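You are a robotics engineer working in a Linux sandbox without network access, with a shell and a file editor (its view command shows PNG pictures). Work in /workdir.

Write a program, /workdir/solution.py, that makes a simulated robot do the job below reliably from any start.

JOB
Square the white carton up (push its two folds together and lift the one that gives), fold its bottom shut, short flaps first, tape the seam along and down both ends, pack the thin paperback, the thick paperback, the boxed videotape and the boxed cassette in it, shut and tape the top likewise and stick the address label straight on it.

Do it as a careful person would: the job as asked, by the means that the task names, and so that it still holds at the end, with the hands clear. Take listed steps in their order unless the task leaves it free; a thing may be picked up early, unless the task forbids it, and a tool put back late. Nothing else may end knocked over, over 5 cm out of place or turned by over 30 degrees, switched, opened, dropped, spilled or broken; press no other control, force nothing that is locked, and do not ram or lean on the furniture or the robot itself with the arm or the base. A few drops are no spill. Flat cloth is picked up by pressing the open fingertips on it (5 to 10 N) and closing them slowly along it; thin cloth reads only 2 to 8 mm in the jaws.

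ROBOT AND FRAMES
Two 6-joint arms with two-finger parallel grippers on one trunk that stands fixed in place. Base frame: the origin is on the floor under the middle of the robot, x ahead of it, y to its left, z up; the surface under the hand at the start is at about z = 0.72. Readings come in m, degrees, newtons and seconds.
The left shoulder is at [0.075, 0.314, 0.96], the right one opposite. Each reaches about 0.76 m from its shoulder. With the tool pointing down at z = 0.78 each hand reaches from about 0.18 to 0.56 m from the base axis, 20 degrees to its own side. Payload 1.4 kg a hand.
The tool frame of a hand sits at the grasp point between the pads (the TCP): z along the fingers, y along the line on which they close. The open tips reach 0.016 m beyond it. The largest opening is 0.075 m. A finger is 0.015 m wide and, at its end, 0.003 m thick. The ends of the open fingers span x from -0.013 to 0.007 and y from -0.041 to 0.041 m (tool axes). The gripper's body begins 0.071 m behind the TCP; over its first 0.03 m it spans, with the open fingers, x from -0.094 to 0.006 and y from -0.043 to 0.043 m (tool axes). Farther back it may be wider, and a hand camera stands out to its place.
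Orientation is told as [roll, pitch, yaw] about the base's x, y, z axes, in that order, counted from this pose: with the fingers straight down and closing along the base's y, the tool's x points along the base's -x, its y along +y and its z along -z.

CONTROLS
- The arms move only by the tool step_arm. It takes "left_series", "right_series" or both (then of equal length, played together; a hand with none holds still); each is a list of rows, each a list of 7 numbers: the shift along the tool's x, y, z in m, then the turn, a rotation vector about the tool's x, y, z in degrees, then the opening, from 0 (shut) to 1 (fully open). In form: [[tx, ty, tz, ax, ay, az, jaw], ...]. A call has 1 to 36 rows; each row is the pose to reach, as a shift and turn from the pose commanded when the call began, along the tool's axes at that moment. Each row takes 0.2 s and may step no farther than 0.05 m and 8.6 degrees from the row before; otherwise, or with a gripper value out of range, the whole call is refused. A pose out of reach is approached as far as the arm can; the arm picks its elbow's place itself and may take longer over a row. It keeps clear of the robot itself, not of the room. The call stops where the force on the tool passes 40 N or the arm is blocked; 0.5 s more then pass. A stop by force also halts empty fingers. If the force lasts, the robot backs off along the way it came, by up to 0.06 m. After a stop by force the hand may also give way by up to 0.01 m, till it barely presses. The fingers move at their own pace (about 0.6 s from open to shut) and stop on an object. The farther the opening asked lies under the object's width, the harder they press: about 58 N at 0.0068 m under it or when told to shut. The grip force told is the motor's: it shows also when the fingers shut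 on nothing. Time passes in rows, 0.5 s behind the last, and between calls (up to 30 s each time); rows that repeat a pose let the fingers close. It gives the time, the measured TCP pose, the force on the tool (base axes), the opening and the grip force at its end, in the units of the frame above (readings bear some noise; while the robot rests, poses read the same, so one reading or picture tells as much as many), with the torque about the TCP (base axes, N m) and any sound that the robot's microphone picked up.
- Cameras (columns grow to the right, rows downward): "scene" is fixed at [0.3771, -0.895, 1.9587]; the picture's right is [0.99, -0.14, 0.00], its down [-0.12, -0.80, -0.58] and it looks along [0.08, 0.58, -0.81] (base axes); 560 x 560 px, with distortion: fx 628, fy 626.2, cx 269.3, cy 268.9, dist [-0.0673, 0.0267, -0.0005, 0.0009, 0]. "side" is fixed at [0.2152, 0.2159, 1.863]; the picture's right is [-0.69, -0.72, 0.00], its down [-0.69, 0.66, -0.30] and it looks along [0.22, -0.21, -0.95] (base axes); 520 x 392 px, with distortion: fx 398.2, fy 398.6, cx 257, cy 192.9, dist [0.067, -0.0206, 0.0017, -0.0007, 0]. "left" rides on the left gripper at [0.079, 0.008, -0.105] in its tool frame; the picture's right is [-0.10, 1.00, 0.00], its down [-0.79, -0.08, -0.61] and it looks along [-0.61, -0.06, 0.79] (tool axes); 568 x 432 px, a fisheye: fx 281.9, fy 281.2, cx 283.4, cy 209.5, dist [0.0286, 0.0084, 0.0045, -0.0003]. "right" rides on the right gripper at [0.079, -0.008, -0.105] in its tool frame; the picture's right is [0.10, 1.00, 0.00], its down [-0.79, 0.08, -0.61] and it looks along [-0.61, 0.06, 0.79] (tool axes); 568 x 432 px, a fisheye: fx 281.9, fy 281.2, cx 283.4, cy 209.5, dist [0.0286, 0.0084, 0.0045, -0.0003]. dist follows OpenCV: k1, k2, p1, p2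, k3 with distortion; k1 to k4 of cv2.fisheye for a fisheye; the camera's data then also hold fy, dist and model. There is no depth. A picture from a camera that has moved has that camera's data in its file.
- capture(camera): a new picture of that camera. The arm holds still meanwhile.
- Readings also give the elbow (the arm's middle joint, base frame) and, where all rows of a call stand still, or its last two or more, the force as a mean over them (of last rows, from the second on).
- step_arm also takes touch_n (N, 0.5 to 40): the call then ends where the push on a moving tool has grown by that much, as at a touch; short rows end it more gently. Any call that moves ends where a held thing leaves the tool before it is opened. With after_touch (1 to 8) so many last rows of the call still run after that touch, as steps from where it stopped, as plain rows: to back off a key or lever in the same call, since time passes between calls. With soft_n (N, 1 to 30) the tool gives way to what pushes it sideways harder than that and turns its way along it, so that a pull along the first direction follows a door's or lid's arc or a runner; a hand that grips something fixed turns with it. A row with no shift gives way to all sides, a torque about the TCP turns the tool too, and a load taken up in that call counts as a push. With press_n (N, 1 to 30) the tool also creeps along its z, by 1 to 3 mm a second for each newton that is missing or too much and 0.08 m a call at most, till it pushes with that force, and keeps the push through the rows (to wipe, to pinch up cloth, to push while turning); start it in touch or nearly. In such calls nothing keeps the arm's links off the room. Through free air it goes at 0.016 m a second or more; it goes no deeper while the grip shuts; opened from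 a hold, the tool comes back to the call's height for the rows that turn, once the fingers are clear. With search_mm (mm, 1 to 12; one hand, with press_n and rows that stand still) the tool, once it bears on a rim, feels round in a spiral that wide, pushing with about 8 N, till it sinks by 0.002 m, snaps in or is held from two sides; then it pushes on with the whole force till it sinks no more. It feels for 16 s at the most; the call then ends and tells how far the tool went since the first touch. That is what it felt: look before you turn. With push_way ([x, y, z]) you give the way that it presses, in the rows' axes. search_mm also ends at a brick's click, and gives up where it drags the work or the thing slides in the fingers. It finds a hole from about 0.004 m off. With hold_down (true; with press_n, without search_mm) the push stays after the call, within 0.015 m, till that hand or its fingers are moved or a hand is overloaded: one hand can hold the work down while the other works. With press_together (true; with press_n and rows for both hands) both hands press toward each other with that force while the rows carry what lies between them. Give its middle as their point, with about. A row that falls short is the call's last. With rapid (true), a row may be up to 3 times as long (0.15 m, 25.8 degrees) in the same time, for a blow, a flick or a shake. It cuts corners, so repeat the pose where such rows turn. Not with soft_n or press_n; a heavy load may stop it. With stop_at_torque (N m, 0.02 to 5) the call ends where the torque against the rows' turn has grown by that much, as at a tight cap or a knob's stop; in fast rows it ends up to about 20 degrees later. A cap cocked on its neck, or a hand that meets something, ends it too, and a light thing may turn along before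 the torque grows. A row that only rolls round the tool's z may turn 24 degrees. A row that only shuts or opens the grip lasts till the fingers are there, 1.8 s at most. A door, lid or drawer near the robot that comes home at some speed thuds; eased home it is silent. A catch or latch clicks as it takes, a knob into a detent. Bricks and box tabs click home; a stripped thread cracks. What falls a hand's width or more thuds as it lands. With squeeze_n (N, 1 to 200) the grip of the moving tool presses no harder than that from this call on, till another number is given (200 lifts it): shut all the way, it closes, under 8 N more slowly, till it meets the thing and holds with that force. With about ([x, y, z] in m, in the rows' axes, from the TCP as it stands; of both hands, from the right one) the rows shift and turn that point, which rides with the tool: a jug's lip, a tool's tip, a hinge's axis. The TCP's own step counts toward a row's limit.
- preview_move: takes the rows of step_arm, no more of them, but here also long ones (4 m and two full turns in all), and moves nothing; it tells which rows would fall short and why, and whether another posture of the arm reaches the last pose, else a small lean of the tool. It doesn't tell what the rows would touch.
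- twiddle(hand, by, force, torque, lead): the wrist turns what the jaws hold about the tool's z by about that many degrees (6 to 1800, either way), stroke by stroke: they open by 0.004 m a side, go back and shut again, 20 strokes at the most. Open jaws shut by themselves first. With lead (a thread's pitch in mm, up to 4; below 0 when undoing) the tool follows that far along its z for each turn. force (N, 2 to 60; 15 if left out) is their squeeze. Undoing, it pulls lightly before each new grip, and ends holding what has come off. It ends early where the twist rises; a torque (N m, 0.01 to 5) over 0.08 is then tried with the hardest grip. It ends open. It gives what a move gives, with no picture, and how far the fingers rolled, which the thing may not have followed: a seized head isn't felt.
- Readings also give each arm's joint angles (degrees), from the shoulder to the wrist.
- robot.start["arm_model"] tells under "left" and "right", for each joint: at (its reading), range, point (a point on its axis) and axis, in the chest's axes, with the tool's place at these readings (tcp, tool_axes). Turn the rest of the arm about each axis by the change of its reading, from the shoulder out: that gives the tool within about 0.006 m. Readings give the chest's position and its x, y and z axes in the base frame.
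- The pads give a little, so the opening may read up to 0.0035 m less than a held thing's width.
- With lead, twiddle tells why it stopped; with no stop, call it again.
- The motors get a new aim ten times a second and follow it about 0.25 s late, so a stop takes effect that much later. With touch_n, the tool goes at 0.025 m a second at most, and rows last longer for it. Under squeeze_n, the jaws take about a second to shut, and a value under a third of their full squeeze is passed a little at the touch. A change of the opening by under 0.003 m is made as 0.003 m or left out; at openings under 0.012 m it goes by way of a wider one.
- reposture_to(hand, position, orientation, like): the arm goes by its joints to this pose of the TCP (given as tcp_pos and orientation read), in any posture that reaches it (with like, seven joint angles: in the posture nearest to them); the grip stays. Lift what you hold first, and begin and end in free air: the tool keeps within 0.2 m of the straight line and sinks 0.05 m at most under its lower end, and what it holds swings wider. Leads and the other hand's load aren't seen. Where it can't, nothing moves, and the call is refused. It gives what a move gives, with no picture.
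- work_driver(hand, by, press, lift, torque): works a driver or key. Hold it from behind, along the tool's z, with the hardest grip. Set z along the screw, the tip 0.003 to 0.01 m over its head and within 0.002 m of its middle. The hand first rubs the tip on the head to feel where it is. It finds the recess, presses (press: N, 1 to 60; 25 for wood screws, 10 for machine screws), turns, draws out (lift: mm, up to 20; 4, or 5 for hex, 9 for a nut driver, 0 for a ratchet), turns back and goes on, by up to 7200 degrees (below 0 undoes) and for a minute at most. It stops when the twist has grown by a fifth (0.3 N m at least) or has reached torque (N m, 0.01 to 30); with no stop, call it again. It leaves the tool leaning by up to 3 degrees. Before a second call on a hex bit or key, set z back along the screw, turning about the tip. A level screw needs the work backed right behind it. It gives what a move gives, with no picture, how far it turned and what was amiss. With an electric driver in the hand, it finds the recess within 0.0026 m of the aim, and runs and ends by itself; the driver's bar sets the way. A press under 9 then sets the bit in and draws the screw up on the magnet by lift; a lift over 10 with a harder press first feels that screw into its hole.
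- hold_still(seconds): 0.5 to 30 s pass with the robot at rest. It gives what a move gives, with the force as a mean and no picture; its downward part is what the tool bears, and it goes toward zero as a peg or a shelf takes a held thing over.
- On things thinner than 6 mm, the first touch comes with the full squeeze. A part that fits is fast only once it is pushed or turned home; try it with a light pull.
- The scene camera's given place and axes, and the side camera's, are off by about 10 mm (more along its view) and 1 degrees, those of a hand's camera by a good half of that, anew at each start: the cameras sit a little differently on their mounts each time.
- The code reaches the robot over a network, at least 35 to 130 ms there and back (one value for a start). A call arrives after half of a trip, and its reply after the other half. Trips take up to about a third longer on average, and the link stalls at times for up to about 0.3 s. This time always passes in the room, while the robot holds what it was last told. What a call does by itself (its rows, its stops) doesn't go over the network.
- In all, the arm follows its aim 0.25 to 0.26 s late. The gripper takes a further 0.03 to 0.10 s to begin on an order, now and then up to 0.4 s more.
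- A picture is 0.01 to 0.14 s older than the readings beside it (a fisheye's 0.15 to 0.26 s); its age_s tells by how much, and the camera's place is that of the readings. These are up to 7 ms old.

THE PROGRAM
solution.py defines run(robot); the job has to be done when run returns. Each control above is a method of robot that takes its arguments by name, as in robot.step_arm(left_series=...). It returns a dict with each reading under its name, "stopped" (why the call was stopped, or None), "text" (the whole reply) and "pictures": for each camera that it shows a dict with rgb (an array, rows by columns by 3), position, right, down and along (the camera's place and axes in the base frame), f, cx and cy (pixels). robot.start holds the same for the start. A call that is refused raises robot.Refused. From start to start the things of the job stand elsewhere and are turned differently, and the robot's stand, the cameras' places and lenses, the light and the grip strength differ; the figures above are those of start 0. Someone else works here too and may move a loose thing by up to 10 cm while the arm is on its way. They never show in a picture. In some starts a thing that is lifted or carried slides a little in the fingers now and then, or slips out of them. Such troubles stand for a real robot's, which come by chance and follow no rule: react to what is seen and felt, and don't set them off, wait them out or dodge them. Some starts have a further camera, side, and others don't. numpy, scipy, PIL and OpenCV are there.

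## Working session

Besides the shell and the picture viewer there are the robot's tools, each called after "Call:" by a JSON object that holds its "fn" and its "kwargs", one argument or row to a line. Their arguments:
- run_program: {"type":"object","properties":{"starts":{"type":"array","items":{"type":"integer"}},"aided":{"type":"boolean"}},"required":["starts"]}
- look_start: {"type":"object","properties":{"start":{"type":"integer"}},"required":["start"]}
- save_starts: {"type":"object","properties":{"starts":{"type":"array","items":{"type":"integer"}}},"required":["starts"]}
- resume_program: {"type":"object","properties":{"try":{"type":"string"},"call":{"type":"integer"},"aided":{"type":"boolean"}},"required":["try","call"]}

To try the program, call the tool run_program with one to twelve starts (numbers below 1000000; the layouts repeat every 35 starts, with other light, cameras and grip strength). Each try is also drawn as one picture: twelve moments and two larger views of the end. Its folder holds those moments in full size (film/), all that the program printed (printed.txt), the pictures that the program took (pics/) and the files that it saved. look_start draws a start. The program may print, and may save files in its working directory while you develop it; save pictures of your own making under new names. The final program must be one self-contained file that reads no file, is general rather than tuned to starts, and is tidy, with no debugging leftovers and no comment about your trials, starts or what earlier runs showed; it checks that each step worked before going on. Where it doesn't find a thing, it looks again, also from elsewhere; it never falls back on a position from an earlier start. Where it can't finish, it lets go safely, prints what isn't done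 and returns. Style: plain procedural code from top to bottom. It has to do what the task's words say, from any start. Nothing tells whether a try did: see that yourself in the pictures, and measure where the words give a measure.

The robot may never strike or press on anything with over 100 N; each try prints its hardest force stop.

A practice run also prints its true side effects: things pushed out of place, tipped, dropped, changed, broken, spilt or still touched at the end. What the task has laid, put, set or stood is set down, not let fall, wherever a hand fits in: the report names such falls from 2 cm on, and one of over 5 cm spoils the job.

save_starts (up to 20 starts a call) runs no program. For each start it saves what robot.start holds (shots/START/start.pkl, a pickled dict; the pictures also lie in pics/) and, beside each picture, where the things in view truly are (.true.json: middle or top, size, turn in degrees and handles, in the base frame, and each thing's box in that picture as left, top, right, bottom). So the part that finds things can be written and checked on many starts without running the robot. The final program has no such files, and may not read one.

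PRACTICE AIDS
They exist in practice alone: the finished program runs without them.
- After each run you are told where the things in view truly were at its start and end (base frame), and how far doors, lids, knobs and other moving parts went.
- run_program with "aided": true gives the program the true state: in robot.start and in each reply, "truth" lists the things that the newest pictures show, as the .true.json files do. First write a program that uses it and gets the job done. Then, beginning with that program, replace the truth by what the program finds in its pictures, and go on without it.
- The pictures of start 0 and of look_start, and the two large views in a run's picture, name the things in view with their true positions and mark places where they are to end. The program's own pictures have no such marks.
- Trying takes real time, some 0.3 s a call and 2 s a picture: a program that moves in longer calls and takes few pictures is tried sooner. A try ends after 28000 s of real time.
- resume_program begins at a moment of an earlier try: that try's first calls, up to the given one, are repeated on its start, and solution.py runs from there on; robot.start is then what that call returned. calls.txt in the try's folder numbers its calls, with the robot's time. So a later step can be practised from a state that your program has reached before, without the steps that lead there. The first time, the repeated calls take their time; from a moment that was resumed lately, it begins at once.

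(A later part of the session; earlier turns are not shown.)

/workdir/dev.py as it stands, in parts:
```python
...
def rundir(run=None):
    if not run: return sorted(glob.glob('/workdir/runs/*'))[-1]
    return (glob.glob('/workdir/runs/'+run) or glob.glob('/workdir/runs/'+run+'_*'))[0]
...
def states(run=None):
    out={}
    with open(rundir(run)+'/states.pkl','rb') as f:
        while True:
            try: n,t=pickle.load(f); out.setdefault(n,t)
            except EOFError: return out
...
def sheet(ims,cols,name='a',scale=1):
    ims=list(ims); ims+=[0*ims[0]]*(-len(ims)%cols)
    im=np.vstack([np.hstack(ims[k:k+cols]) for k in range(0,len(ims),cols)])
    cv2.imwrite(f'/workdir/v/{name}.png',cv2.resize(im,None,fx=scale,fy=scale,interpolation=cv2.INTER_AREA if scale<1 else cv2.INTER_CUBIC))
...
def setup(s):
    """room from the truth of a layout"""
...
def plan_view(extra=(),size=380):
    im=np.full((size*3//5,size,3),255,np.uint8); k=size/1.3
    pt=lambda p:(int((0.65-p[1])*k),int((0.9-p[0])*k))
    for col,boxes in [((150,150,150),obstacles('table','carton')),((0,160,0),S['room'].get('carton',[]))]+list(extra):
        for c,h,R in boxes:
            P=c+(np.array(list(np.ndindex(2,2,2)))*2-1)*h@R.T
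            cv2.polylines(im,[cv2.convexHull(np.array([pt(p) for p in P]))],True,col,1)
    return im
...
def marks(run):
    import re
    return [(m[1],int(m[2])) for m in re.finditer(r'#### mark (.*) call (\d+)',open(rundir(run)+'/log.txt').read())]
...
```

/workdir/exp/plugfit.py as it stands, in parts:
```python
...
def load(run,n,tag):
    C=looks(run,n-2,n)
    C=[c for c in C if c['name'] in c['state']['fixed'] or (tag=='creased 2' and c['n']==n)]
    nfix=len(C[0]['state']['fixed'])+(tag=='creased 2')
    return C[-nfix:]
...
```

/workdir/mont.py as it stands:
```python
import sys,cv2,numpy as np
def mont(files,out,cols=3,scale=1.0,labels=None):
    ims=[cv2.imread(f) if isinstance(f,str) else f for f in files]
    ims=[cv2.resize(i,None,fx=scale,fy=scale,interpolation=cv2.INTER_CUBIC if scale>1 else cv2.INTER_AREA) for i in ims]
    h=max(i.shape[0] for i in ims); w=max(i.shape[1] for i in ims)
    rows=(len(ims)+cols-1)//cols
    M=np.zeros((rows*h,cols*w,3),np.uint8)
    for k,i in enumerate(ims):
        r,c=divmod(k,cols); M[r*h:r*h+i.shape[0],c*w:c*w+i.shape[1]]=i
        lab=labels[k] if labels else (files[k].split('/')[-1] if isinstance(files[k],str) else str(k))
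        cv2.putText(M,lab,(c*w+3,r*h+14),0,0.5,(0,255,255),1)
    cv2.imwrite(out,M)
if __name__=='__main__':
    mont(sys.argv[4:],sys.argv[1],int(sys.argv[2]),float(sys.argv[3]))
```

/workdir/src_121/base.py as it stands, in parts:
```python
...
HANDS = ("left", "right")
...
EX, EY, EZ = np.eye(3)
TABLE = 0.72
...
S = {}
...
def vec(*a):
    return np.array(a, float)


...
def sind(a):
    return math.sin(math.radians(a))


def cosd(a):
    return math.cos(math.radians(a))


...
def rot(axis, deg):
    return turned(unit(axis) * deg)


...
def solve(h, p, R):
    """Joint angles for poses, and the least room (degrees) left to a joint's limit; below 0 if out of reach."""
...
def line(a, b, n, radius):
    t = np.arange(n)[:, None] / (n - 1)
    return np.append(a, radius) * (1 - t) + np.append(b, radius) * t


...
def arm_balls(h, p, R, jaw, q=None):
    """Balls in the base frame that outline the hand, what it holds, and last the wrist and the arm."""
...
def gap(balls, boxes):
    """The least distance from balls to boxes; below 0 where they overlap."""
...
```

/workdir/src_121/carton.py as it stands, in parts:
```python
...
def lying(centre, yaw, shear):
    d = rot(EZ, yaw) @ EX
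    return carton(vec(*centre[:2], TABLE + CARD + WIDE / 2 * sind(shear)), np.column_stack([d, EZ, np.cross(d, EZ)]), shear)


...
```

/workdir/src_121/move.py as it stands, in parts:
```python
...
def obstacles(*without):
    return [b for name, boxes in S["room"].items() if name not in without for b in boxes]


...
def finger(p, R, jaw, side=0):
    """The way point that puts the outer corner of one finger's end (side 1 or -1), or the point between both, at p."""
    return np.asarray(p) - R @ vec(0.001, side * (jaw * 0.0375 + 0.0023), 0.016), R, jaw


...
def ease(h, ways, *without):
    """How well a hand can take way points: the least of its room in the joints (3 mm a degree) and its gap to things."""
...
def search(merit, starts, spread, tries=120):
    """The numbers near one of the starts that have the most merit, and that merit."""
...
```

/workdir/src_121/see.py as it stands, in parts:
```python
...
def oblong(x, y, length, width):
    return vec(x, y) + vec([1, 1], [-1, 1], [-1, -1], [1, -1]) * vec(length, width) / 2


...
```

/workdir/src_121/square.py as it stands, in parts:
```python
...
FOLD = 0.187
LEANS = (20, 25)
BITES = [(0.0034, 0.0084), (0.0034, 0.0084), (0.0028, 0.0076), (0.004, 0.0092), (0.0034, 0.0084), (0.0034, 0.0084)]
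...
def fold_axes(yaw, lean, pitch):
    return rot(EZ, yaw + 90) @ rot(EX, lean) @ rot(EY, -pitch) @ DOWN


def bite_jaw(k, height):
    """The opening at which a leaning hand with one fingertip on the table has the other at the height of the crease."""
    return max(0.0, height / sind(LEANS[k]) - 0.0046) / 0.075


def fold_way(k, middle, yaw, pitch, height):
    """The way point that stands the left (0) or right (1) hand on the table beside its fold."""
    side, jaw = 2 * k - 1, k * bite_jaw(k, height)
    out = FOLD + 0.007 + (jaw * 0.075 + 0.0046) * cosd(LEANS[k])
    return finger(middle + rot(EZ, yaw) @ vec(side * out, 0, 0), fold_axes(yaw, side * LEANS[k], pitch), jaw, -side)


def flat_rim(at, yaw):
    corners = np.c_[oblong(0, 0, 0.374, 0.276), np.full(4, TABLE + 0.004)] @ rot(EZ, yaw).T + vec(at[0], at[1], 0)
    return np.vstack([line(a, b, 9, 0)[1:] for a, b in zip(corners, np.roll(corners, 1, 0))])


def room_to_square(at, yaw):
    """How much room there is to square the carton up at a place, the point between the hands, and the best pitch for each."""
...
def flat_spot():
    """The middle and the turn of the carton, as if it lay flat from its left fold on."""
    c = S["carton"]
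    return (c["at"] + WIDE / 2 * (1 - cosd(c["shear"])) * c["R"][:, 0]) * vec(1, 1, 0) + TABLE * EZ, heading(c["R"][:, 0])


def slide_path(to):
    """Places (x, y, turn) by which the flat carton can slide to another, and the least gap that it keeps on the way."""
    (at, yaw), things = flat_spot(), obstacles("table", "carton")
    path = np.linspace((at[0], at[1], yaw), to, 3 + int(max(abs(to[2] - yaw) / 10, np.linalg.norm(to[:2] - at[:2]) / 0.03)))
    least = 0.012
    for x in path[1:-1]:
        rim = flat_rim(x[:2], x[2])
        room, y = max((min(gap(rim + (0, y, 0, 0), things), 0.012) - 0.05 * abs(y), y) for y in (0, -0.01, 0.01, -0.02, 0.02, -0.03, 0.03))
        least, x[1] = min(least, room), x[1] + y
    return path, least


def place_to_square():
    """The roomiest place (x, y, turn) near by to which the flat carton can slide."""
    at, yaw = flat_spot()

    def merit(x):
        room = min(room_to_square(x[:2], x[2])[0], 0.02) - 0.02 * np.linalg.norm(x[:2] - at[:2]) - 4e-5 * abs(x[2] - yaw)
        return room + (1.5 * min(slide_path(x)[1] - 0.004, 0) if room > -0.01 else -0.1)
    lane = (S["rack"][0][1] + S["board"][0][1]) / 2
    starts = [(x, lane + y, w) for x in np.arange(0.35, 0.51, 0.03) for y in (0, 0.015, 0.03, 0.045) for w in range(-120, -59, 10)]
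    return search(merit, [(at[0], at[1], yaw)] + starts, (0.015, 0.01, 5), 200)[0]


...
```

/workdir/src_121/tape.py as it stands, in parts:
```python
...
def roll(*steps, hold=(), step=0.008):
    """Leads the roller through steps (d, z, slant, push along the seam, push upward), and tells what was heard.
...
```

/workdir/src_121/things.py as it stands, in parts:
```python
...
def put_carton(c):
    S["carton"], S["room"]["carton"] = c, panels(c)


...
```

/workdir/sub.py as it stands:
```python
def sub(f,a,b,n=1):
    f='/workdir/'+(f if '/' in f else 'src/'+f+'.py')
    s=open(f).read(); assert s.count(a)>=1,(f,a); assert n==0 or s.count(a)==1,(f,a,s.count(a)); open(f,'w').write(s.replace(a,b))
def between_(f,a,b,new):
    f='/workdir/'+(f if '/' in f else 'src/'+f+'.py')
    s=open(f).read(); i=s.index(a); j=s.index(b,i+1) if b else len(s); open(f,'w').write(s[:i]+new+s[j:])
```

View /workdir/v/a.png

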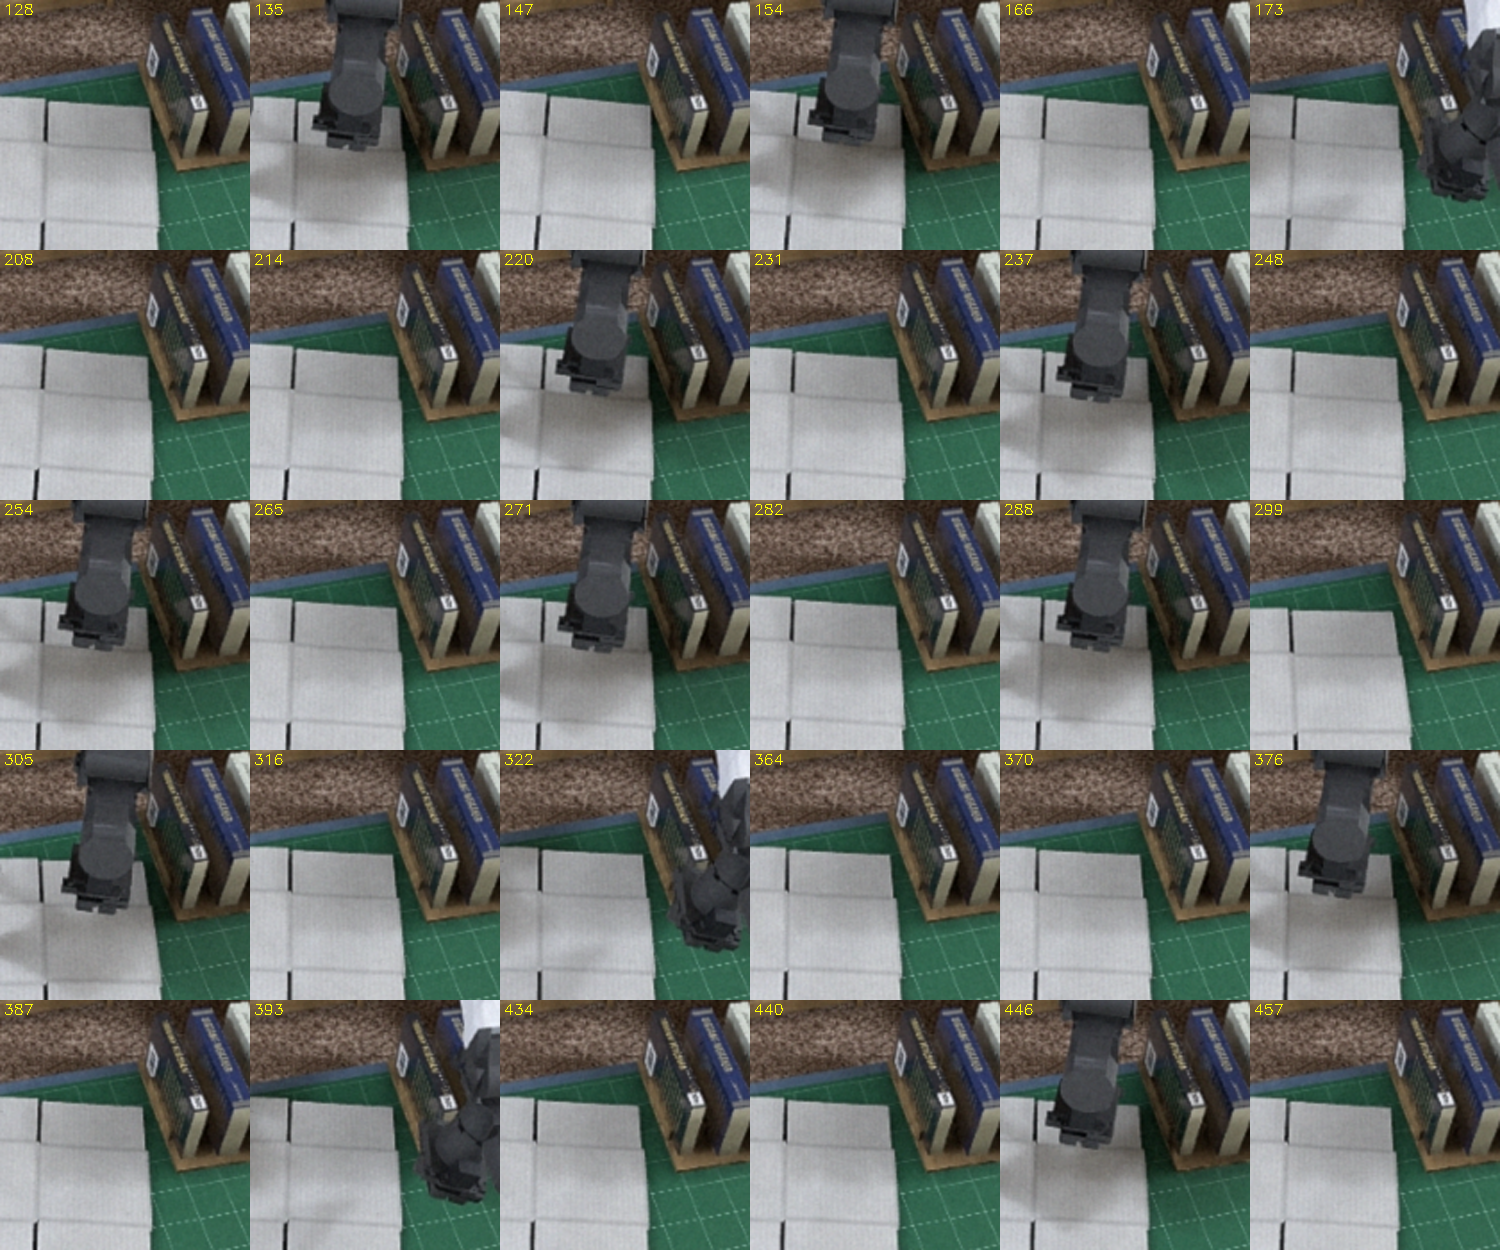

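```bash
cd /workdir && sed -n 1,200p src/base.py | grep -n -A32 "def arm_balls\|^HAND\b\|^HAND_\|^BALLS" | head -90; cat > exp/sqroom.py <<'E'
exec(open('/workdir/dev.py').read())
log=lambda *a:None
def parts(at,yaw):
    d, along = rot(EZ, yaw).T[:2]
    rim = gap(flat_rim(at, yaw), obstacles("table", "carton")) + 0.008, at[0] - FOLD * abs(d[0]) - 0.07 * abs(d[1]) - S["edge"]
    room,middle,p=room_to_square(at,yaw)
    out=[]
    for k,h in enumerate(HANDS):
        w=fold_way(k, middle, yaw, p[k], BITES[0][k]); q,r=solve(h,*w[:2])
        out+=[r/300,gap(arm_balls(h,*w,q),obstacles('table','carton'))]
    return np.round(1000*np.r_[room,rim,out]),p,np.round(middle-vec(*at[:2],TABLE),3)
for s in range(int(sys.argv[1]),35,2):
    setup(s); to=place_to_square()
    print(s,to.round(3),*parts(to[:2],to[2]),flush=True)
E
(python3 exp/sqroom.py 0 > /tmp/a0 & python3 exp/sqroom.py 1 > /tmp/a1; wait); sort -n /tmp/a0 /tmp/a1
```

```text
188:def arm_balls(h, p, R, jaw, q=None):
189-    """Balls in the base frame that outline the hand, what it holds, and last the wrist and the arm."""
190-    balls = np.vstack([hand_balls(round(jaw, 1))] + S[h]["load"] + [WRIST])
191-    _, _, points, dirs = forward(h, solve(h, p, R)[0] if q is None else q)
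192-    wrist, up = p + R @ vec(-0.044, 0, -0.166), dirs[4] * S[h]["rest"][3][4, 2]
193-    return np.vstack([np.c_[p + balls[:, :3] @ R.T, balls[:, 3]], line(wrist + 0.05 * up, wrist + 0.08 * up, 2, 0.045),
194-                      line(points[3], wrist + 0.06 * up, 3, 0.04), line(points[2], points[3], 7, 0.042),
195-                      line(points[1], points[2], 7, 0.042)])
196-
197-
198-def box(centre, size, R=np.eye(3)):
199-    return np.asarray(centre, float), np.asarray(size, float) / 2, R
200-
0 [  0.376  -0.044 -91.188] [ 12.  43.  12. 193.  14. 117.  16.] (0, 16) [-0.03   0.001  0.   ]
1 [   0.436   -0.002 -107.116] [ 20.  20.  24. 121.  28. 123.  24.] (0, 8) [-0.029  0.009  0.   ]
2 [  0.492   0.048 -80.815] [ 20.  45. 103. 173.  23.  95.  21.] (0, 8) [0. 0. 0.]
3 [   0.442   -0.111 -110.   ] [ 20.  20.  22.  61.  26. 125.  23.] (8, 16) [0. 0. 0.]
4 [   0.437    0.022 -102.153] [ 20.  87.  39. 113.  20. 142.  28.] (0, 16) [0. 0. 0.]
5 [  0.523   0.029 -85.832] [ 13.  36. 150. 101.  13.  90.  14.] (0, 8) [0. 0. 0.]
6 [  0.484   0.13  -81.513] [ 20.  76.  97. 153.  20.  93.  24.] (0, 8) [0. 0. 0.]
7 [   0.475   -0.009 -108.074] [ 20.  20.  61.  31.  48. 153.  24.] (0, 8) [-0.029  0.009  0.   ]
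8 [   0.422    0.03  -105.838] [  5.  12.  14. 108.   5. 143.   6.] (0, 8) [0. 0. 0.]
9 [  0.416   0.018 -90.477] [ 20.  37.  54. 189.  30. 183.  24.] (8, 8) [-0.03  0.    0.  ]
10 [  0.48   -0.035 -78.245] [ -0.  17.  84. 203.   1.  -0.  -8.] (0, 0) [0. 0. 0.]
11 [   0.444   -0.006 -107.334] [ 19.  19.  31.  48.  19. 124.  21.] (0, 16) [0. 0. 0.]
12 [  0.404   0.006 -92.792] [ 20.  64.  35. 188.  25. 161.  24.] (8, 8) [-0.03   0.001  0.   ]
13 [   0.476    0.074 -114.079] [ 15.  15.  46.  61.  18. 141.  21.] (16, 16) [0. 0. 0.]
14 [  0.403   0.008 -86.261] [ 19.  29.  31. 127.  25. 159.  24.] (16, 16) [-0.03  -0.002  0.   ]
15 [   0.443    0.023 -109.709] [ 11.  11.  24.  24.  11. 117.  13.] (0, 16) [0. 0. 0.]
16 [  0.402  -0.043 -96.289] [ 20.  53.  22. 177.  20. 140.  24.] (0, 16) [0. 0. 0.]
17 [  0.507   0.028 -81.117] [ 20.  59. 119. 162.  24.  72.  21.] (0, 8) [0. 0. 0.]
18 [  0.407  -0.058 -91.756] [ 20.  30.  42. 194.  24. 176.  24.] (8, 8) [-0.03   0.001  0.   ]
19 [   0.43    -0.109 -104.765] [ 19.  25.  25. 119.  24. 114.  24.] (0, 16) [-0.029  0.008  0.   ]
20 [   0.465   -0.019 -112.331] [ 13.  13.  40.  15.  14. 122.  18.] (8, 16) [0. 0. 0.]
21 [   0.445    0.05  -109.383] [ 21.  27.  27.  25.  21. 124.  24.] (0, 16) [0. 0. 0.]
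22 [  0.376  -0.005 -88.646] [ 12.  20.  12. 115.  17. 125.  17.] (16, 16) [-0.03  -0.001  0.   ]
23 [  0.396  -0.06  -92.498] [ 19.  23.  28. 155.  25. 130.  24.] (16, 16) [-0.03   0.001  0.   ]
24 [  0.496   0.103 -74.27 ] [ 20.  36.  88. 191.  24.  76.  23.] (16, 16) [0. 0. 0.]
25 [  0.448  -0.07  -63.88 ] [ 12.  12.  13. 116.  19.  55.  16.] (16, 8) [-0.027 -0.013  0.   ]
26 [   0.47    -0.02  -111.755] [  6.  13.  46.   8.   8. 129.   9.] (8, 16) [0. 0. 0.]
27 [  0.445  -0.012 -59.439] [ -3.   4.  -1.  98.   4.  35. -27.] (16, 16) [0. 0. 0.]
28 [  0.424   0.043 -91.47 ] [ 20.  71.  60. 203.  28. 187.  24.] (8, 8) [-0.03   0.001  0.   ]
29 [   0.442    0.023 -110.596] [ 12.  12.  20.  17.  12. 112.  17.] (0, 16) [0. 0. 0.]
30 [  0.471  -0.1   -99.595] [ 20.  71.  80. 156.  26. 203.  24.] (8, 8) [-0.03   0.005  0.   ]
31 [  0.399   0.04  -80.736] [  4.   4.   9. 101.  10. 183.   9.] (16, 16) [-0.03  -0.005  0.   ]
32 [   0.464   -0.006 -111.114] [ 19.  19.  41.  23.  26. 104.  24.] (0, 16) [-0.028  0.011  0.   ]
33 [  0.394   0.019 -85.597] [ 20.  31.  20. 148.  25. 188.  24.] (8, 8) [-0.03  -0.002  0.   ]
34 [   0.411   -0.075 -100.864] [ 15.  22.  17. 172.  18. 108.  20.] (0, 16) [-0.029  0.006  0.   ]
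```

```bash
cd /workdir && sed -n 165,187p src/base.py; cat > exp/sqroom2.py <<'E'
exec(open('/workdir/dev.py').read())
log=lambda *a:None
st=states('123_start132'); S.update(st[29])
def rooms(at,yaw,offsets,pitches,twists=(0,),leanL=(20,),without=()):
    d, along = rot(EZ, yaw).T[:2]
    rim = min(gap(flat_rim(at, yaw), obstacles("table", "carton",*without)) + 0.008, at[0] - FOLD * abs(d[0]) - 0.07 * abs(d[1]) - S["edge"])
    if rim<0.004: return (rim-0.05,)
    best=(-1,)
    for offset in offsets:
        middle, hands = vec(at[0], at[1], TABLE) + offset * along, []
        for k, h in enumerate(HANDS):
            options=[]
            for pitch in pitches:
              for tw in (twists if k==0 else (0,)):
               for lean in (leanL if k==0 else (25,)):
                side=2*k-1; jaw=k*bite_jaw(k,BITES[0][k]); out=FOLD+0.007+(jaw*0.075+0.0046)*cosd(LEANS[k])
                w=finger(middle+side*out*d, rot(EZ,tw)@fold_axes(yaw,side*lean,pitch),jaw,-side)
                later = (finger(middle - 0.045 * d, fold_axes(yaw, -34, pitch), 0, -1), finger(middle + 0.17 * d + 0.15 * EZ, fold_axes(yaw, LEANS[1], pitch), 0.2, 1))[k]
                options.append((round(ease(h,[w,later],"table","carton",*without),4),pitch,tw,lean))
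            hands.append(max(options))
        best=max(best,(round(min(rim,hands[0][0],hands[1][0]),4),offset,round(rim,4),hands))
    return best
k=int(sys.argv[1])
V=[dict(offsets=(0,-0.03),pitches=(0,8,16)),dict(offsets=(0.03,0,-0.03),pitches=(-8,0,8,16,24)),dict(offsets=(0,-0.03),pitches=(0,8,16),twists=(0,15,-15)),dict(offsets=(0,-0.03),pitches=(0,8,16),leanL=(20,10)),dict(offsets=(0,-0.03),pitches=(0,8,16),without=('gun',)),dict(offsets=(0,-0.03),pitches=(0,8,16),without=('gun','board'))]
for v in V[k::2]:
    starts=[(x,y,w) for x in np.arange(0.36,0.58,0.03) for y in (-0.04,-0.02,0,0.02,0.04,0.06) for w in range(-130,-49,10)]
    x,m=search(lambda x:rooms(x[:2],x[2],**v)[0],starts,(0.015,0.01,5),200)
    print(v,x,rooms(x[:2],x[2],**v),flush=True)
E
(python3 exp/sqroom2.py 0 > /tmp/a0 & python3 exp/sqroom2.py 1 > /tmp/a1; wait); cat /tmp/a0 /tmp/a1
```

```text
# ---------------------------------------------------------------- room for a hand

def line(a, b, n, radius):
    t = np.arange(n)[:, None] / (n - 1)
    return np.append(a, radius) * (1 - t) + np.append(b, radius) * t


@functools.lru_cache(None)
def hand_balls(jaw):
    """Balls (x, y, z, radius) in the tool frame that outline the fingers and the palm."""
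    w, parts = jaw * 0.0375, []
    for s in (-1, 1):
        for x0, x1, x2 in ((0.007, 0.007, 0.005), (0.001, -0.013, -0.035), (-0.005, -0.033, -0.075)):
            parts += [line((x0, s * (w + 0.0023), 0.016), (x1, s * (w + 0.009), -0.014), 4, 0),
                      line((x1, s * (w + 0.009), -0.014), (x2, s * (w + 0.028), -0.06), 5, 0),
                      line((x0, s * w, 0.016), (x2, s * w, -0.06), 5, 0)]
    return np.vstack(parts + [line((-0.088, y, -0.08), (-0.008, y, -0.08), 5, 0.016) for y in (-0.03, 0, 0.03)])


WRIST = np.vstack([line((-0.044, 0, -0.11), (-0.044, 0, -0.19), 4, 0.032), line((0, 0, -0.124), (0.07, 0, -0.122), 6, 0.007),
                   [(0.086, 0, -0.118, 0.022)]])


{'offsets': (0, -0.03), 'pitches': (0, 8, 16)} [  0.3936  -0.014  -92.2446] (np.float64(0.0062), -0.03, np.float64(0.0063), [(np.float64(0.0066), 0, 0, 20), (np.float64(0.0062), 16, 0, 25)])
{'offsets': (0, -0.03), 'pitches': (0, 8, 16), 'twists': (0, 15, -15)} [  0.39    -0.0104 -90.5962] (np.float64(0.0079), -0.03, np.float64(0.0081), [(np.float64(0.0079), 0, -15, 20), (np.float64(0.0083), 0, 0, 25)])
{'offsets': (0, -0.03), 'pitches': (0, 8, 16), 'without': ('gun',)} [  0.3936  -0.014  -92.2446] (np.float64(0.0062), -0.03, np.float64(0.0063), [(np.float64(0.0066), 0, 0, 20), (np.float64(0.0062), 16, 0, 25)])
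{'offsets': (0.03, 0, -0.03), 'pitches': (-8, 0, 8, 16, 24)} [  0.39    -0.0131 -90.938 ] (np.float64(0.0069), -0.03, np.float64(0.0069), [(np.float64(0.007), -8, 0, 20), (np.float64(0.007), 24, 0, 25)])
{'offsets': (0, -0.03), 'pitches': (0, 8, 16), 'leanL': (20, 10)} [  0.4076  -0.0059 -93.7377] (np.float64(0.0127), -0.03, np.float64(0.0129), [(np.float64(0.0129), 0, 0, 10), (np.float64(0.0127), 16, 0, 25)])
{'offsets': (0, -0.03), 'pitches': (0, 8, 16), 'without': ('gun', 'board')} [  0.5922  -0.0236 -86.1923] (np.float64(0.0388), -0.03, np.float64(0.07), [(np.float64(0.0388), 8, 0, 20), (np.float64(0.0388), 16, 0, 25)])
```

```bash
cd /workdir && cat > exp/sqroom3.py <<'E'
exec(open('/workdir/dev.py').read())
log=lambda *a:None
def rim_room(at, yaw):
    return min(gap(flat_rim(at, yaw), obstacles("table", "carton")) + 0.008, at[0] - FOLD * abs(cosd(yaw)) - 0.07 * abs(sind(yaw)) - S["edge"])
def place2():
    at, yaw = flat_spot()
    def merit(x):
        room = min(room_to_square(x[:2], x[2])[0], 0.02) - 0.02 * np.linalg.norm(x[:2] - at[:2]) - 4e-5 * abs(x[2] - yaw)
        return room + 1.5 * min(slide_path(x)[1] - 0.004, 0)
    lane = (S["rack"][0][1] + S["board"][0][1]) / 2
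    starts = [(x, lane + y, w) for x in np.arange(0.36, 0.55, 0.02) for y in np.arange(-0.03, 0.05, 0.013) for w in range(-120, -59, 10)]
    starts = [(at[0], at[1], yaw)] + [x for x in starts if rim_room(x[:2], x[2]) > -0.003]
    global N; N=len(starts)
    return search(merit, starts, (0.012, 0.008, 4), 200)[0]
seen={}
for d in sorted(glob.glob('/workdir/runs/1[012]*_start*/states.pkl'))[::-1]:
    r=d.split('/')[-2]; s=int(r.split('start')[1])%35
    if s in seen or s%2!=int(sys.argv[1]): continue
    m=dict(marks(r))
    if 'find the things' not in m: continue
    seen[s]=r
for s,r in sorted(seen.items()):
    with open(rundir(r)+'/states.pkl','rb') as f:
        while True:
            n,st=pickle.load(f)
            if n==dict(marks(r))['find the things']: break
    S.clear(); S.update(st)
    out=[]
    for f in (place_to_square,place2):
        t=time.process_time(); to=f(); out+=[to.round(3),round(1000*room_to_square(to[:2],to[2])[0]),round(1000*slide_path(to)[1]),round(time.process_time()-t,1),'|']
    print(s,r,*out,N,flush=True)
E
(python3 exp/sqroom3.py 0 > /tmp/a0 & python3 exp/sqroom3.py 1 > /tmp/a1; wait); sort -n /tmp/a0 /tmp/a1
```

```text
0 106_start70 [   0.433   -0.034 -111.57 ] 17 12 5.1 | [   0.431   -0.036 -111.865] 18 12 9.0 | 421
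1 106_start71 [  0.436   0.028 -66.429] 21 12 4.8 | [   0.419   -0.012 -105.267] 20 12 8.4 | 393
2 120_start107 [  0.489   0.052 -80.428] 20 12 5.1 | [  0.491   0.053 -80.787] 20 12 9.6 | 477
3 106_start73 [   0.423   -0.107 -108.001] 20 11 4.9 | [   0.424   -0.107 -108.233] 20 11 8.6 | 421
4 121_start144 [   0.432    0.023 -101.946] 20 12 4.7 | [   0.432    0.021 -100.872] 20 12 8.2 | 421
5 120_start75 [   0.4      0.033 -108.848] 11 12 4.8 | [   0.4      0.033 -109.053] 11 12 9.1 | 477
6 117_start76 [   0.461    0.121 -118.459] 20 5 6.5 | [  0.483   0.124 -80.372] 20 11 12.9 | 477
7 110_start77 [   0.483   -0.011 -109.31 ] 20 12 3.6 | [   0.488   -0.01  -110.146] 20 12 5.9 | 281
8 121_start113 [  0.34    0.045 -88.682] 6 12 4.8 | [   0.421    0.03  -108.395] 5 12 9.3 | 421
9 121_start114 [  0.418   0.024 -90.   ] 20 12 5.0 | [  0.417   0.024 -90.   ] 20 12 7.3 | 281
10 121_start115 [   0.444   -0.051 -118.557] 4 8 4.7 | [  0.547  -0.022 -82.615] 7 12 8.6 | 421
11 121_start116 [   0.474    0.005 -108.693] 18 12 5.6 | [   0.434    0.003 -107.061] 18 12 10.0 | 421
12 121_start117 [  0.409   0.006 -90.478] 19 12 4.7 | [  0.41    0.005 -90.717] 19 12 7.0 | 302
13 121_start118 [   0.454    0.082 -113.831] 20 12 5.5 | [   0.457    0.082 -113.26 ] 20 12 9.8 | 421
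14 121_start119 [  0.392  -0.013 -89.916] 11 12 4.5 | [  0.397  -0.011 -88.29 ] 11 12 6.6 | 302
15 121_start120 [   0.434    0.023 -110.165] 11 12 5.2 | [  0.533   0.026 -78.269] 9 12 8.3 | 421
16 121_start121 [  0.36   -0.031 -87.57 ] 20 12 4.9 | [  0.359  -0.031 -87.445] 20 12 8.7 | 435
17 120_start87 [   0.395    0.039 -104.53 ] 20 12 5.0 | [  0.427   0.058 -63.127] 20 12 9.0 | 477
18 117_start88 [  0.429  -0.054 -91.61 ] 19 12 4.1 | [  0.429  -0.052 -91.328] 19 12 6.2 | 281
19 116_start89 [   0.413   -0.108 -108.884] 20 12 4.5 | [   0.422   -0.109 -110.597] 20 12 8.0 | 421
20 116_start90 [  0.345  -0.016 -89.947] 15 12 5.0 | [  0.363  -0.014 -89.501] 14 12 8.5 | 421
21 116_start91 [   0.449    0.051 -115.21 ] 20 12 4.5 | [   0.451    0.05  -119.677] 20 12 7.8 | 393
22 116_start92 [  0.347  -0.001 -89.867] 16 12 5.0 | [  0.361  -0.001 -90.   ] 15 12 8.5 | 421
23 123_start128 [  0.375  -0.062 -93.945] 20 12 5.0 | [  0.374  -0.056 -92.754] 20 12 8.6 | 421
24 121_start94 [  0.487   0.108 -74.502] 21 12 3.4 | [  0.489   0.107 -74.613] 20 12 5.1 | 281
25 116_start95 [  0.418  -0.077 -62.427] 10 10 4.6 | [  0.418  -0.079 -62.525] 11 8 8.9 | 477
26 116_start96 [  0.403  -0.026 -99.434] 4 12 4.4 | [  0.541  -0.018 -79.847] 6 12 7.8 | 393
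27 123_start132 [   0.49     0.033 -101.403] 0 12 4.0 | [  0.423  -0.015 -98.371] 4 11 6.7 | 302
28 116_start98 [  0.426   0.038 -94.77 ] 20 12 4.5 | [  0.42    0.039 -92.513] 20 12 6.6 | 302
29 121_start99 [   0.427    0.024 -107.256] 12 12 5.1 | [   0.433    0.025 -106.168] 12 12 8.4 | 379
30 116_start100 [  0.468  -0.097 -99.711] 20 12 4.2 | [   0.483   -0.128 -109.483] 20 12 5.7 | 281
31 106_start66 [  0.371   0.008 -86.56 ] 12 12 4.8 | [  0.366   0.008 -87.713] 11 12 8.3 | 393
32 120_start102 [   0.424   -0.006 -109.763] 20 12 4.6 | [   0.425   -0.006 -109.89 ] 20 12 8.1 | 421
33 106_start68 [  0.406   0.004 -89.924] 14 12 4.4 | [  0.413   0.007 -87.591] 15 12 6.5 | 281
34 106_start69 [   0.38    -0.07  -100.862] 15 10 5.7 | [  0.375  -0.068 -99.195] 16 10 10.9 | 421
```

```bash
cd /workdir && sed -n 198,225p src/base.py; rm -f v/a.png; python3 - <<'E'
exec(open('/workdir/dev.py').read())
log=lambda *a:None
st=states('123_start132'); S.update(st[29])
ims=[]
for to in ((0.423,-0.015,-98.4),(0.3936,-0.014,-92.2),(0.49,0.033,-101.4)):
    at=vec(to[0],to[1],TABLE); put_carton(lying(at,to[2],2))
    print(gap(flat_rim(at,to[2]),obstacles('table','carton')),{n:round(gap(flat_rim(at,to[2]),b),3) for n,b in S['room'].items() if b},room_to_square(at,to[2]))
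    room,middle,p=room_to_square(at,to[2])
    im=plan_view(size=640); k=640/1.3
    for j,h in enumerate(HANDS):
        B=arm_balls(h,*fold_way(j,middle,to[2],p[j],BITES[0][j]))
        for b in B:
            if b[2]-b[3]<0.85: cv2.circle(im,(int((0.65-b[1])*k),int((0.9-b[0])*k)),max(1,int(b[3]*k)),(0,0,255),1)
    ims.append(im)
sheet(ims,2)
E
```

```text
def box(centre, size, R=np.eye(3)):
    return np.asarray(centre, float), np.asarray(size, float) / 2, R


def gap(balls, boxes):
    """The least distance from balls to boxes; below 0 where they overlap."""
    if not boxes:
        return 1.0
    centre, half, R = (np.array(part) for part in zip(*boxes))
    q = np.abs((balls[:, :3] - centre[:, None]) @ R) - half[:, None]
    return (np.sqrt((np.maximum(q, 0) ** 2).sum(2)) + np.minimum(q.max(2), 0) - balls[:, 3]).min()


def between(a, b):
    """The least distance between two sets of balls."""
    return (np.linalg.norm(a[:, None, :3] - b[None, :, :3], axis=2) - a[:, None, 3] - b[None, :, 3]).min()
-0.0039999999999998925 {'table': np.float64(0.004), 'trunk': np.float64(0.089), 'carton': np.float64(0.0), 'far': np.float64(0.231), 'board': np.float64(-0.004), 'gun': np.float64(-0.004), 'label': np.float64(0.132), 'rack': np.float64(0.071), 'thin paperback': np.float64(0.078), 'thick paperback': np.float64(0.129), 'boxed videotape': np.float64(0.189), 'boxed cassette': np.float64(0.25)} (np.float64(0.0036511958700475053), array([ 0.3933, -0.0106,  0.72  ]), (0, 0))
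0.0023752785095253887 {'table': np.float64(0.004), 'trunk': np.float64(0.079), 'carton': np.float64(0.0), 'far': np.float64(0.264), 'board': np.float64(0.003), 'gun': np.float64(0.002), 'label': np.float64(0.147), 'rack': np.float64(0.085), 'thin paperback': np.float64(0.092), 'thick paperback': np.float64(0.143), 'boxed videotape': np.float64(0.203), 'boxed cassette': np.float64(0.262)} (np.float64(0.003339313828069276), array([ 0.3636, -0.0128,  0.72  ]), (0, 0))
0.016714496714476793 {'table': np.float64(0.004), 'trunk': np.float64(0.148), 'carton': np.float64(0.001), 'far': np.float64(0.172), 'board': np.float64(0.019), 'gun': np.float64(0.03), 'label': np.float64(0.176), 'rack': np.float64(0.017), 'thin paperback': np.float64(0.023), 'thick paperback': np.float64(0.074), 'boxed videotape': np.float64(0.134), 'boxed cassette': np.float64(0.192)} (np.float64(-2.665339283396406e-07), array([0.49 , 0.033, 0.72 ]), (0, 16))
```

View /workdir/v/a.png

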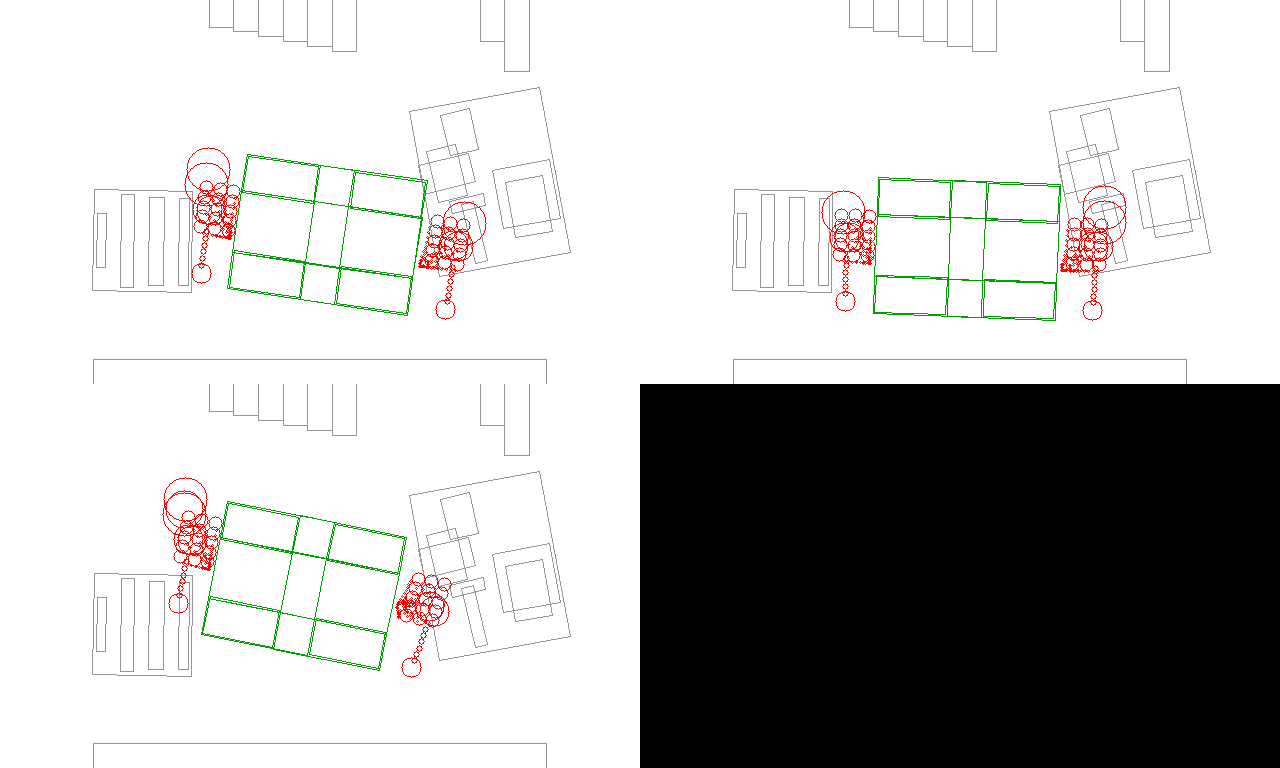

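```bash
cd /workdir && grep -n "flat_rim" src/*.py && python3 - <<'E'
exec(open('sub.py').read())
between_('square','def flat_rim(at, yaw):','def room_to_square','''def flat_gap(at, yaw):
    """The least distance, seen from above, from the flat carton's rim to other things."""
    corners = np.c_[oblong(0, 0, 0.374, 0.276), np.full(4, TABLE)] @ rot(EZ, yaw).T + vec(at[0], at[1], 0)
    rim = np.vstack([line(a, b, 13, 0)[1:] for a, b in zip(corners, np.roll(corners, 1, 0))])
    return gap(rim, [(centre, half + EZ, R) for centre, half, R in obstacles("table", "carton")])


''')
E
sed -n 20,40p src/square.py; cat sub.py
```

```text
src/square.py:27:def flat_rim(at, yaw):
src/square.py:35:    rim = min(gap(flat_rim(at, yaw), obstacles("table", "carton")) + 0.008, at[0] - FOLD * abs(d[0]) - 0.07 * abs(d[1]) - S["edge"])
src/square.py:63:        rim = flat_rim(x[:2], x[2])
def fold_way(k, middle, yaw, pitch, height):
    """The way point that stands the left (0) or right (1) hand on the table beside its fold."""
    side, jaw = 2 * k - 1, k * bite_jaw(k, height)
    out = FOLD + 0.007 + (jaw * 0.075 + 0.0046) * cosd(LEANS[k])
    return finger(middle + rot(EZ, yaw) @ vec(side * out, 0, 0), fold_axes(yaw, side * LEANS[k], pitch), jaw, -side)


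def flat_gap(at, yaw):
    """The least distance, seen from above, from the flat carton's rim to other things."""
    corners = np.c_[oblong(0, 0, 0.374, 0.276), np.full(4, TABLE)] @ rot(EZ, yaw).T + vec(at[0], at[1], 0)
    rim = np.vstack([line(a, b, 13, 0)[1:] for a, b in zip(corners, np.roll(corners, 1, 0))])
    return gap(rim, [(centre, half + EZ, R) for centre, half, R in obstacles("table", "carton")])


def room_to_square(at, yaw):
    """How much room there is to square the carton up at a place, the point between the hands, and the best pitch for each."""
    d, along = rot(EZ, yaw).T[:2]
    rim = min(gap(flat_rim(at, yaw), obstacles("table", "carton")) + 0.008, at[0] - FOLD * abs(d[0]) - 0.07 * abs(d[1]) - S["edge"])
    stances = []
    for offset in (0, -0.03)[:1 + (rim > -0.01)]:
        middle, hands = vec(at[0], at[1], TABLE) + offset * along, []
def sub(f,a,b,n=1):
    f='/workdir/'+(f if '/' in f else 'src/'+f+'.py')
    s=open(f).read(); assert s.count(a)>=1,(f,a); assert n==0 or s.count(a)==1,(f,a,s.count(a)); open(f,'w').write(s.replace(a,b))
def between_(f,a,b,new):
    f='/workdir/'+(f if '/' in f else 'src/'+f+'.py')
    s=open(f).read(); i=s.index(a); j=s.index(b,i+1) if b else len(s); open(f,'w').write(s[:i]+new+s[j:])
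```

```bash
cd /workdir && python3 - <<'E'
exec(open('sub.py').read())
sub('square','''    """The least distance, seen from above, from the flat carton's rim to other things."""''','''    """The least distance, seen from above, from the flat carton's rim to other things."""''')
sub('square','''min(gap(flat_rim(at, yaw), obstacles("table", "carton")) + 0.008, at[0]''','''min(flat_gap(at, yaw) + 0.008, at[0]''')
sub('square','''    stances = []
    for offset in (0, -0.03)[:1 + (rim > -0.01)]:''','''    stances = []
    for offset in (0, -0.03):''')
sub('square','''    (at, yaw), things = flat_spot(), obstacles("table", "carton")
''','''    at, yaw = flat_spot()
''')
sub('square','''        rim = flat_rim(x[:2], x[2])
        room, y = max((min(gap(rim + (0, y, 0, 0), things), 0.012) - 0.05 * abs(y), y) for y in (0, -0.01, 0.01, -0.02, 0.02, -0.03, 0.03))''','''        room, y = max((min(flat_gap(x[:2] + (0, y), x[2]), 0.012) - 0.05 * abs(y), y) for y in (0, -0.01, 0.01, -0.02, 0.02, -0.03, 0.03))''')
sub('square','''    starts = [(x, lane + y, w) for x in np.arange(0.35, 0.51, 0.03) for y in (0, 0.015, 0.03, 0.045) for w in range(-120, -59, 10)]
    return search(merit, [(at[0], at[1], yaw)] + starts, (0.015, 0.01, 5), 200)[0]''','''    starts = [(x, lane + y, w) for x in np.arange(0.36, 0.55, 0.02) for y in np.arange(-0.03, 0.05, 0.013) for w in range(-120, -59, 10)]
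    return search(merit, [(at[0], at[1], yaw)] + [x for x in starts if flat_gap(x[:2], x[2]) > -0.008], (0.012, 0.008, 4), 250)[0]''')
s=open('exp/sqroom3.py').read()
s=s[:s.index('def rim_room')]+s[s.index('seen={}'):]
s=s.replace('(place_to_square,place2)','(place_to_square,)').replace("round(time.process_time()-t,1)","round(1000*flat_gap(to[:2],to[2])),round(time.process_time()-t,1)").replace('*out,N','*out,flat_spot(),S["edge"]')
open('exp/sqroom3.py','w').write(s)
E
(python3 exp/sqroom3.py 0 > /tmp/a0 & python3 exp/sqroom3.py 1 > /tmp/a1; wait); sort -n /tmp/a0 /tmp/a1
```

```text
0 106_start70 [   0.432   -0.038 -111.652] 18 12 10 10.6 | (array([ 0.483, -0.033,  0.72 ]), -67.0) 0.2600000000000001
1 106_start71 [   0.43    -0.009 -107.155] 20 12 12 11.4 | (array([ 0.451, -0.03 ,  0.72 ]), -84.5) 0.27000000000000013
2 120_start107 [  0.485   0.052 -79.74 ] 20 12 34 9.8 | (array([0.39 , 0.023, 0.72 ]), -89.5) 0.21000000000000005
3 106_start73 [   0.42    -0.108 -107.503] 20 11 12 9.9 | (array([ 0.447, -0.157,  0.72 ]), -84.25) 0.2600000000000001
4 121_start144 [   0.434    0.021 -101.161] 20 12 79 11.2 | (array([0.433, 0.029, 0.72 ]), -100.75) 0.2600000000000001
5 120_start75 [   0.4      0.032 -109.105] 11 12 7 7.9 | (array([ 0.411, -0.004,  0.72 ]), -98.0) 0.21000000000000005
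6 117_start76 [  0.483   0.122 -80.04 ] 21 11 74 16.5 | (array([0.457, 0.217, 0.72 ]), 13.249999999999998) 0.22000000000000006
7 110_start77 [   0.484   -0.011 -109.202] 20 12 12 10.0 | (array([ 0.497, -0.035,  0.72 ]), -103.5) 0.3200000000000002
8 121_start113 [  0.546   0.038 -81.345] 8 12 22 8.6 | (array([0.393, 0.042, 0.72 ]), -93.5) 0.2600000000000001
9 121_start114 [  0.419   0.025 -90.452] 20 12 29 11.1 | (array([ 0.496, -0.022,  0.72 ]), -88.5) 0.3200000000000002
10 121_start115 [  0.522  -0.028 -83.547] 5 12 25 8.4 | (array([ 0.439, -0.034,  0.72 ]), -73.75) 0.2600000000000001
11 121_start116 [   0.411    0.002 -109.455] 19 12 11 11.0 | (array([0.483, 0.016, 0.72 ]), -53.25) 0.2600000000000001
12 121_start117 [  0.411   0.006 -90.411] 19 12 50 9.7 | (array([ 0.486, -0.031,  0.72 ]), -90.0) 0.31000000000000016
13 121_start118 [   0.491    0.073 -112.064] 16 12 10 11.3 | (array([0.528, 0.106, 0.72 ]), -64.5) 0.2600000000000001
14 121_start119 [  0.401  -0.016 -92.406] 11 12 32 8.5 | (array([ 0.486, -0.032,  0.72 ]), -79.5) 0.31000000000000016
15 121_start120 [  0.533   0.026 -78.265] 9 12 18 9.1 | (array([0.509, 0.065, 0.72 ]), -64.75) 0.2600000000000001
16 121_start121 [  0.361  -0.032 -88.027] 20 12 47 11.4 | (array([0.394, 0.009, 0.72 ]), -78.25) 0.2500000000000001
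17 120_start87 [   0.397    0.037 -105.079] 20 12 39 10.5 | (array([0.412, 0.069, 0.72 ]), -87.75) 0.21000000000000005
18 117_start88 [  0.429  -0.053 -91.719] 19 12 17 8.2 | (array([ 0.465, -0.059,  0.72 ]), -106.75) 0.3200000000000002
19 116_start89 [   0.422   -0.109 -110.648] 20 12 12 10.5 | (array([ 0.435, -0.133,  0.72 ]), -90.0) 0.2600000000000001
20 116_start90 [  0.361  -0.014 -89.741] 14 12 10 9.0 | (array([ 0.457, -0.054,  0.72 ]), -97.75) 0.2600000000000001
21 116_start91 [   0.451    0.05  -119.8  ] 20 12 14 9.9 | (array([0.451, 0.056, 0.72 ]), -118.00000000000001) 0.27000000000000013
22 116_start92 [  0.365  -0.001 -89.175] 15 12 9 8.2 | (array([ 0.505, -0.008,  0.72 ]), -87.25) 0.2600000000000001
23 123_start128 [  0.375  -0.063 -93.656] 20 12 17 10.3 | (array([ 0.516, -0.09 ,  0.72 ]), -66.0) 0.2600000000000001
24 121_start94 [  0.491   0.108 -75.125] 20 12 27 9.0 | (array([0.539, 0.095, 0.72 ]), -70.0) 0.3200000000000002
25 116_start95 [  0.417  -0.077 -62.467] 10 9 2 7.0 | (array([ 0.37, -0.1 ,  0.72]), -92.25) 0.20000000000000004
26 116_start96 [  0.54   -0.019 -79.732] 5 12 21 7.9 | (array([ 0.478, -0.008,  0.72 ]), -74.25) 0.27000000000000013
27 123_start132 [  0.401  -0.015 -94.756] 4 11 -3 8.1 | (array([ 0.445, -0.004,  0.72 ]), -83.5) 0.31000000000000016
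28 116_start98 [  0.423   0.038 -93.104] 20 12 57 10.7 | (array([0.427, 0.038, 0.72 ]), -90.0) 0.31000000000000016
29 121_start99 [   0.429    0.024 -107.332] 12 12 4 11.2 | (array([0.479, 0.075, 0.72 ]), -62.24999999999999) 0.28000000000000014
30 116_start100 [   0.484   -0.128 -109.249] 20 12 17 9.5 | (array([ 0.49 , -0.133,  0.72 ]), -100.0) 0.3200000000000002
31 106_start66 [  0.364   0.007 -88.249] 11 12 22 8.3 | (array([0.514, 0.012, 0.72 ]), -64.25) 0.27000000000000013
32 120_start102 [   0.418   -0.006 -108.732] 20 12 12 10.2 | (array([ 0.437, -0.028,  0.72 ]), -89.0) 0.2600000000000001
33 106_start68 [  0.414   0.006 -87.497] 15 12 30 9.9 | (array([ 0.494, -0.025,  0.72 ]), -88.75) 0.3200000000000002
34 106_start69 [  0.378  -0.067 -99.37 ] 15 10 23 12.6 | (array([0.487, 0.02 , 0.72 ]), -2.0) 0.2600000000000001
```

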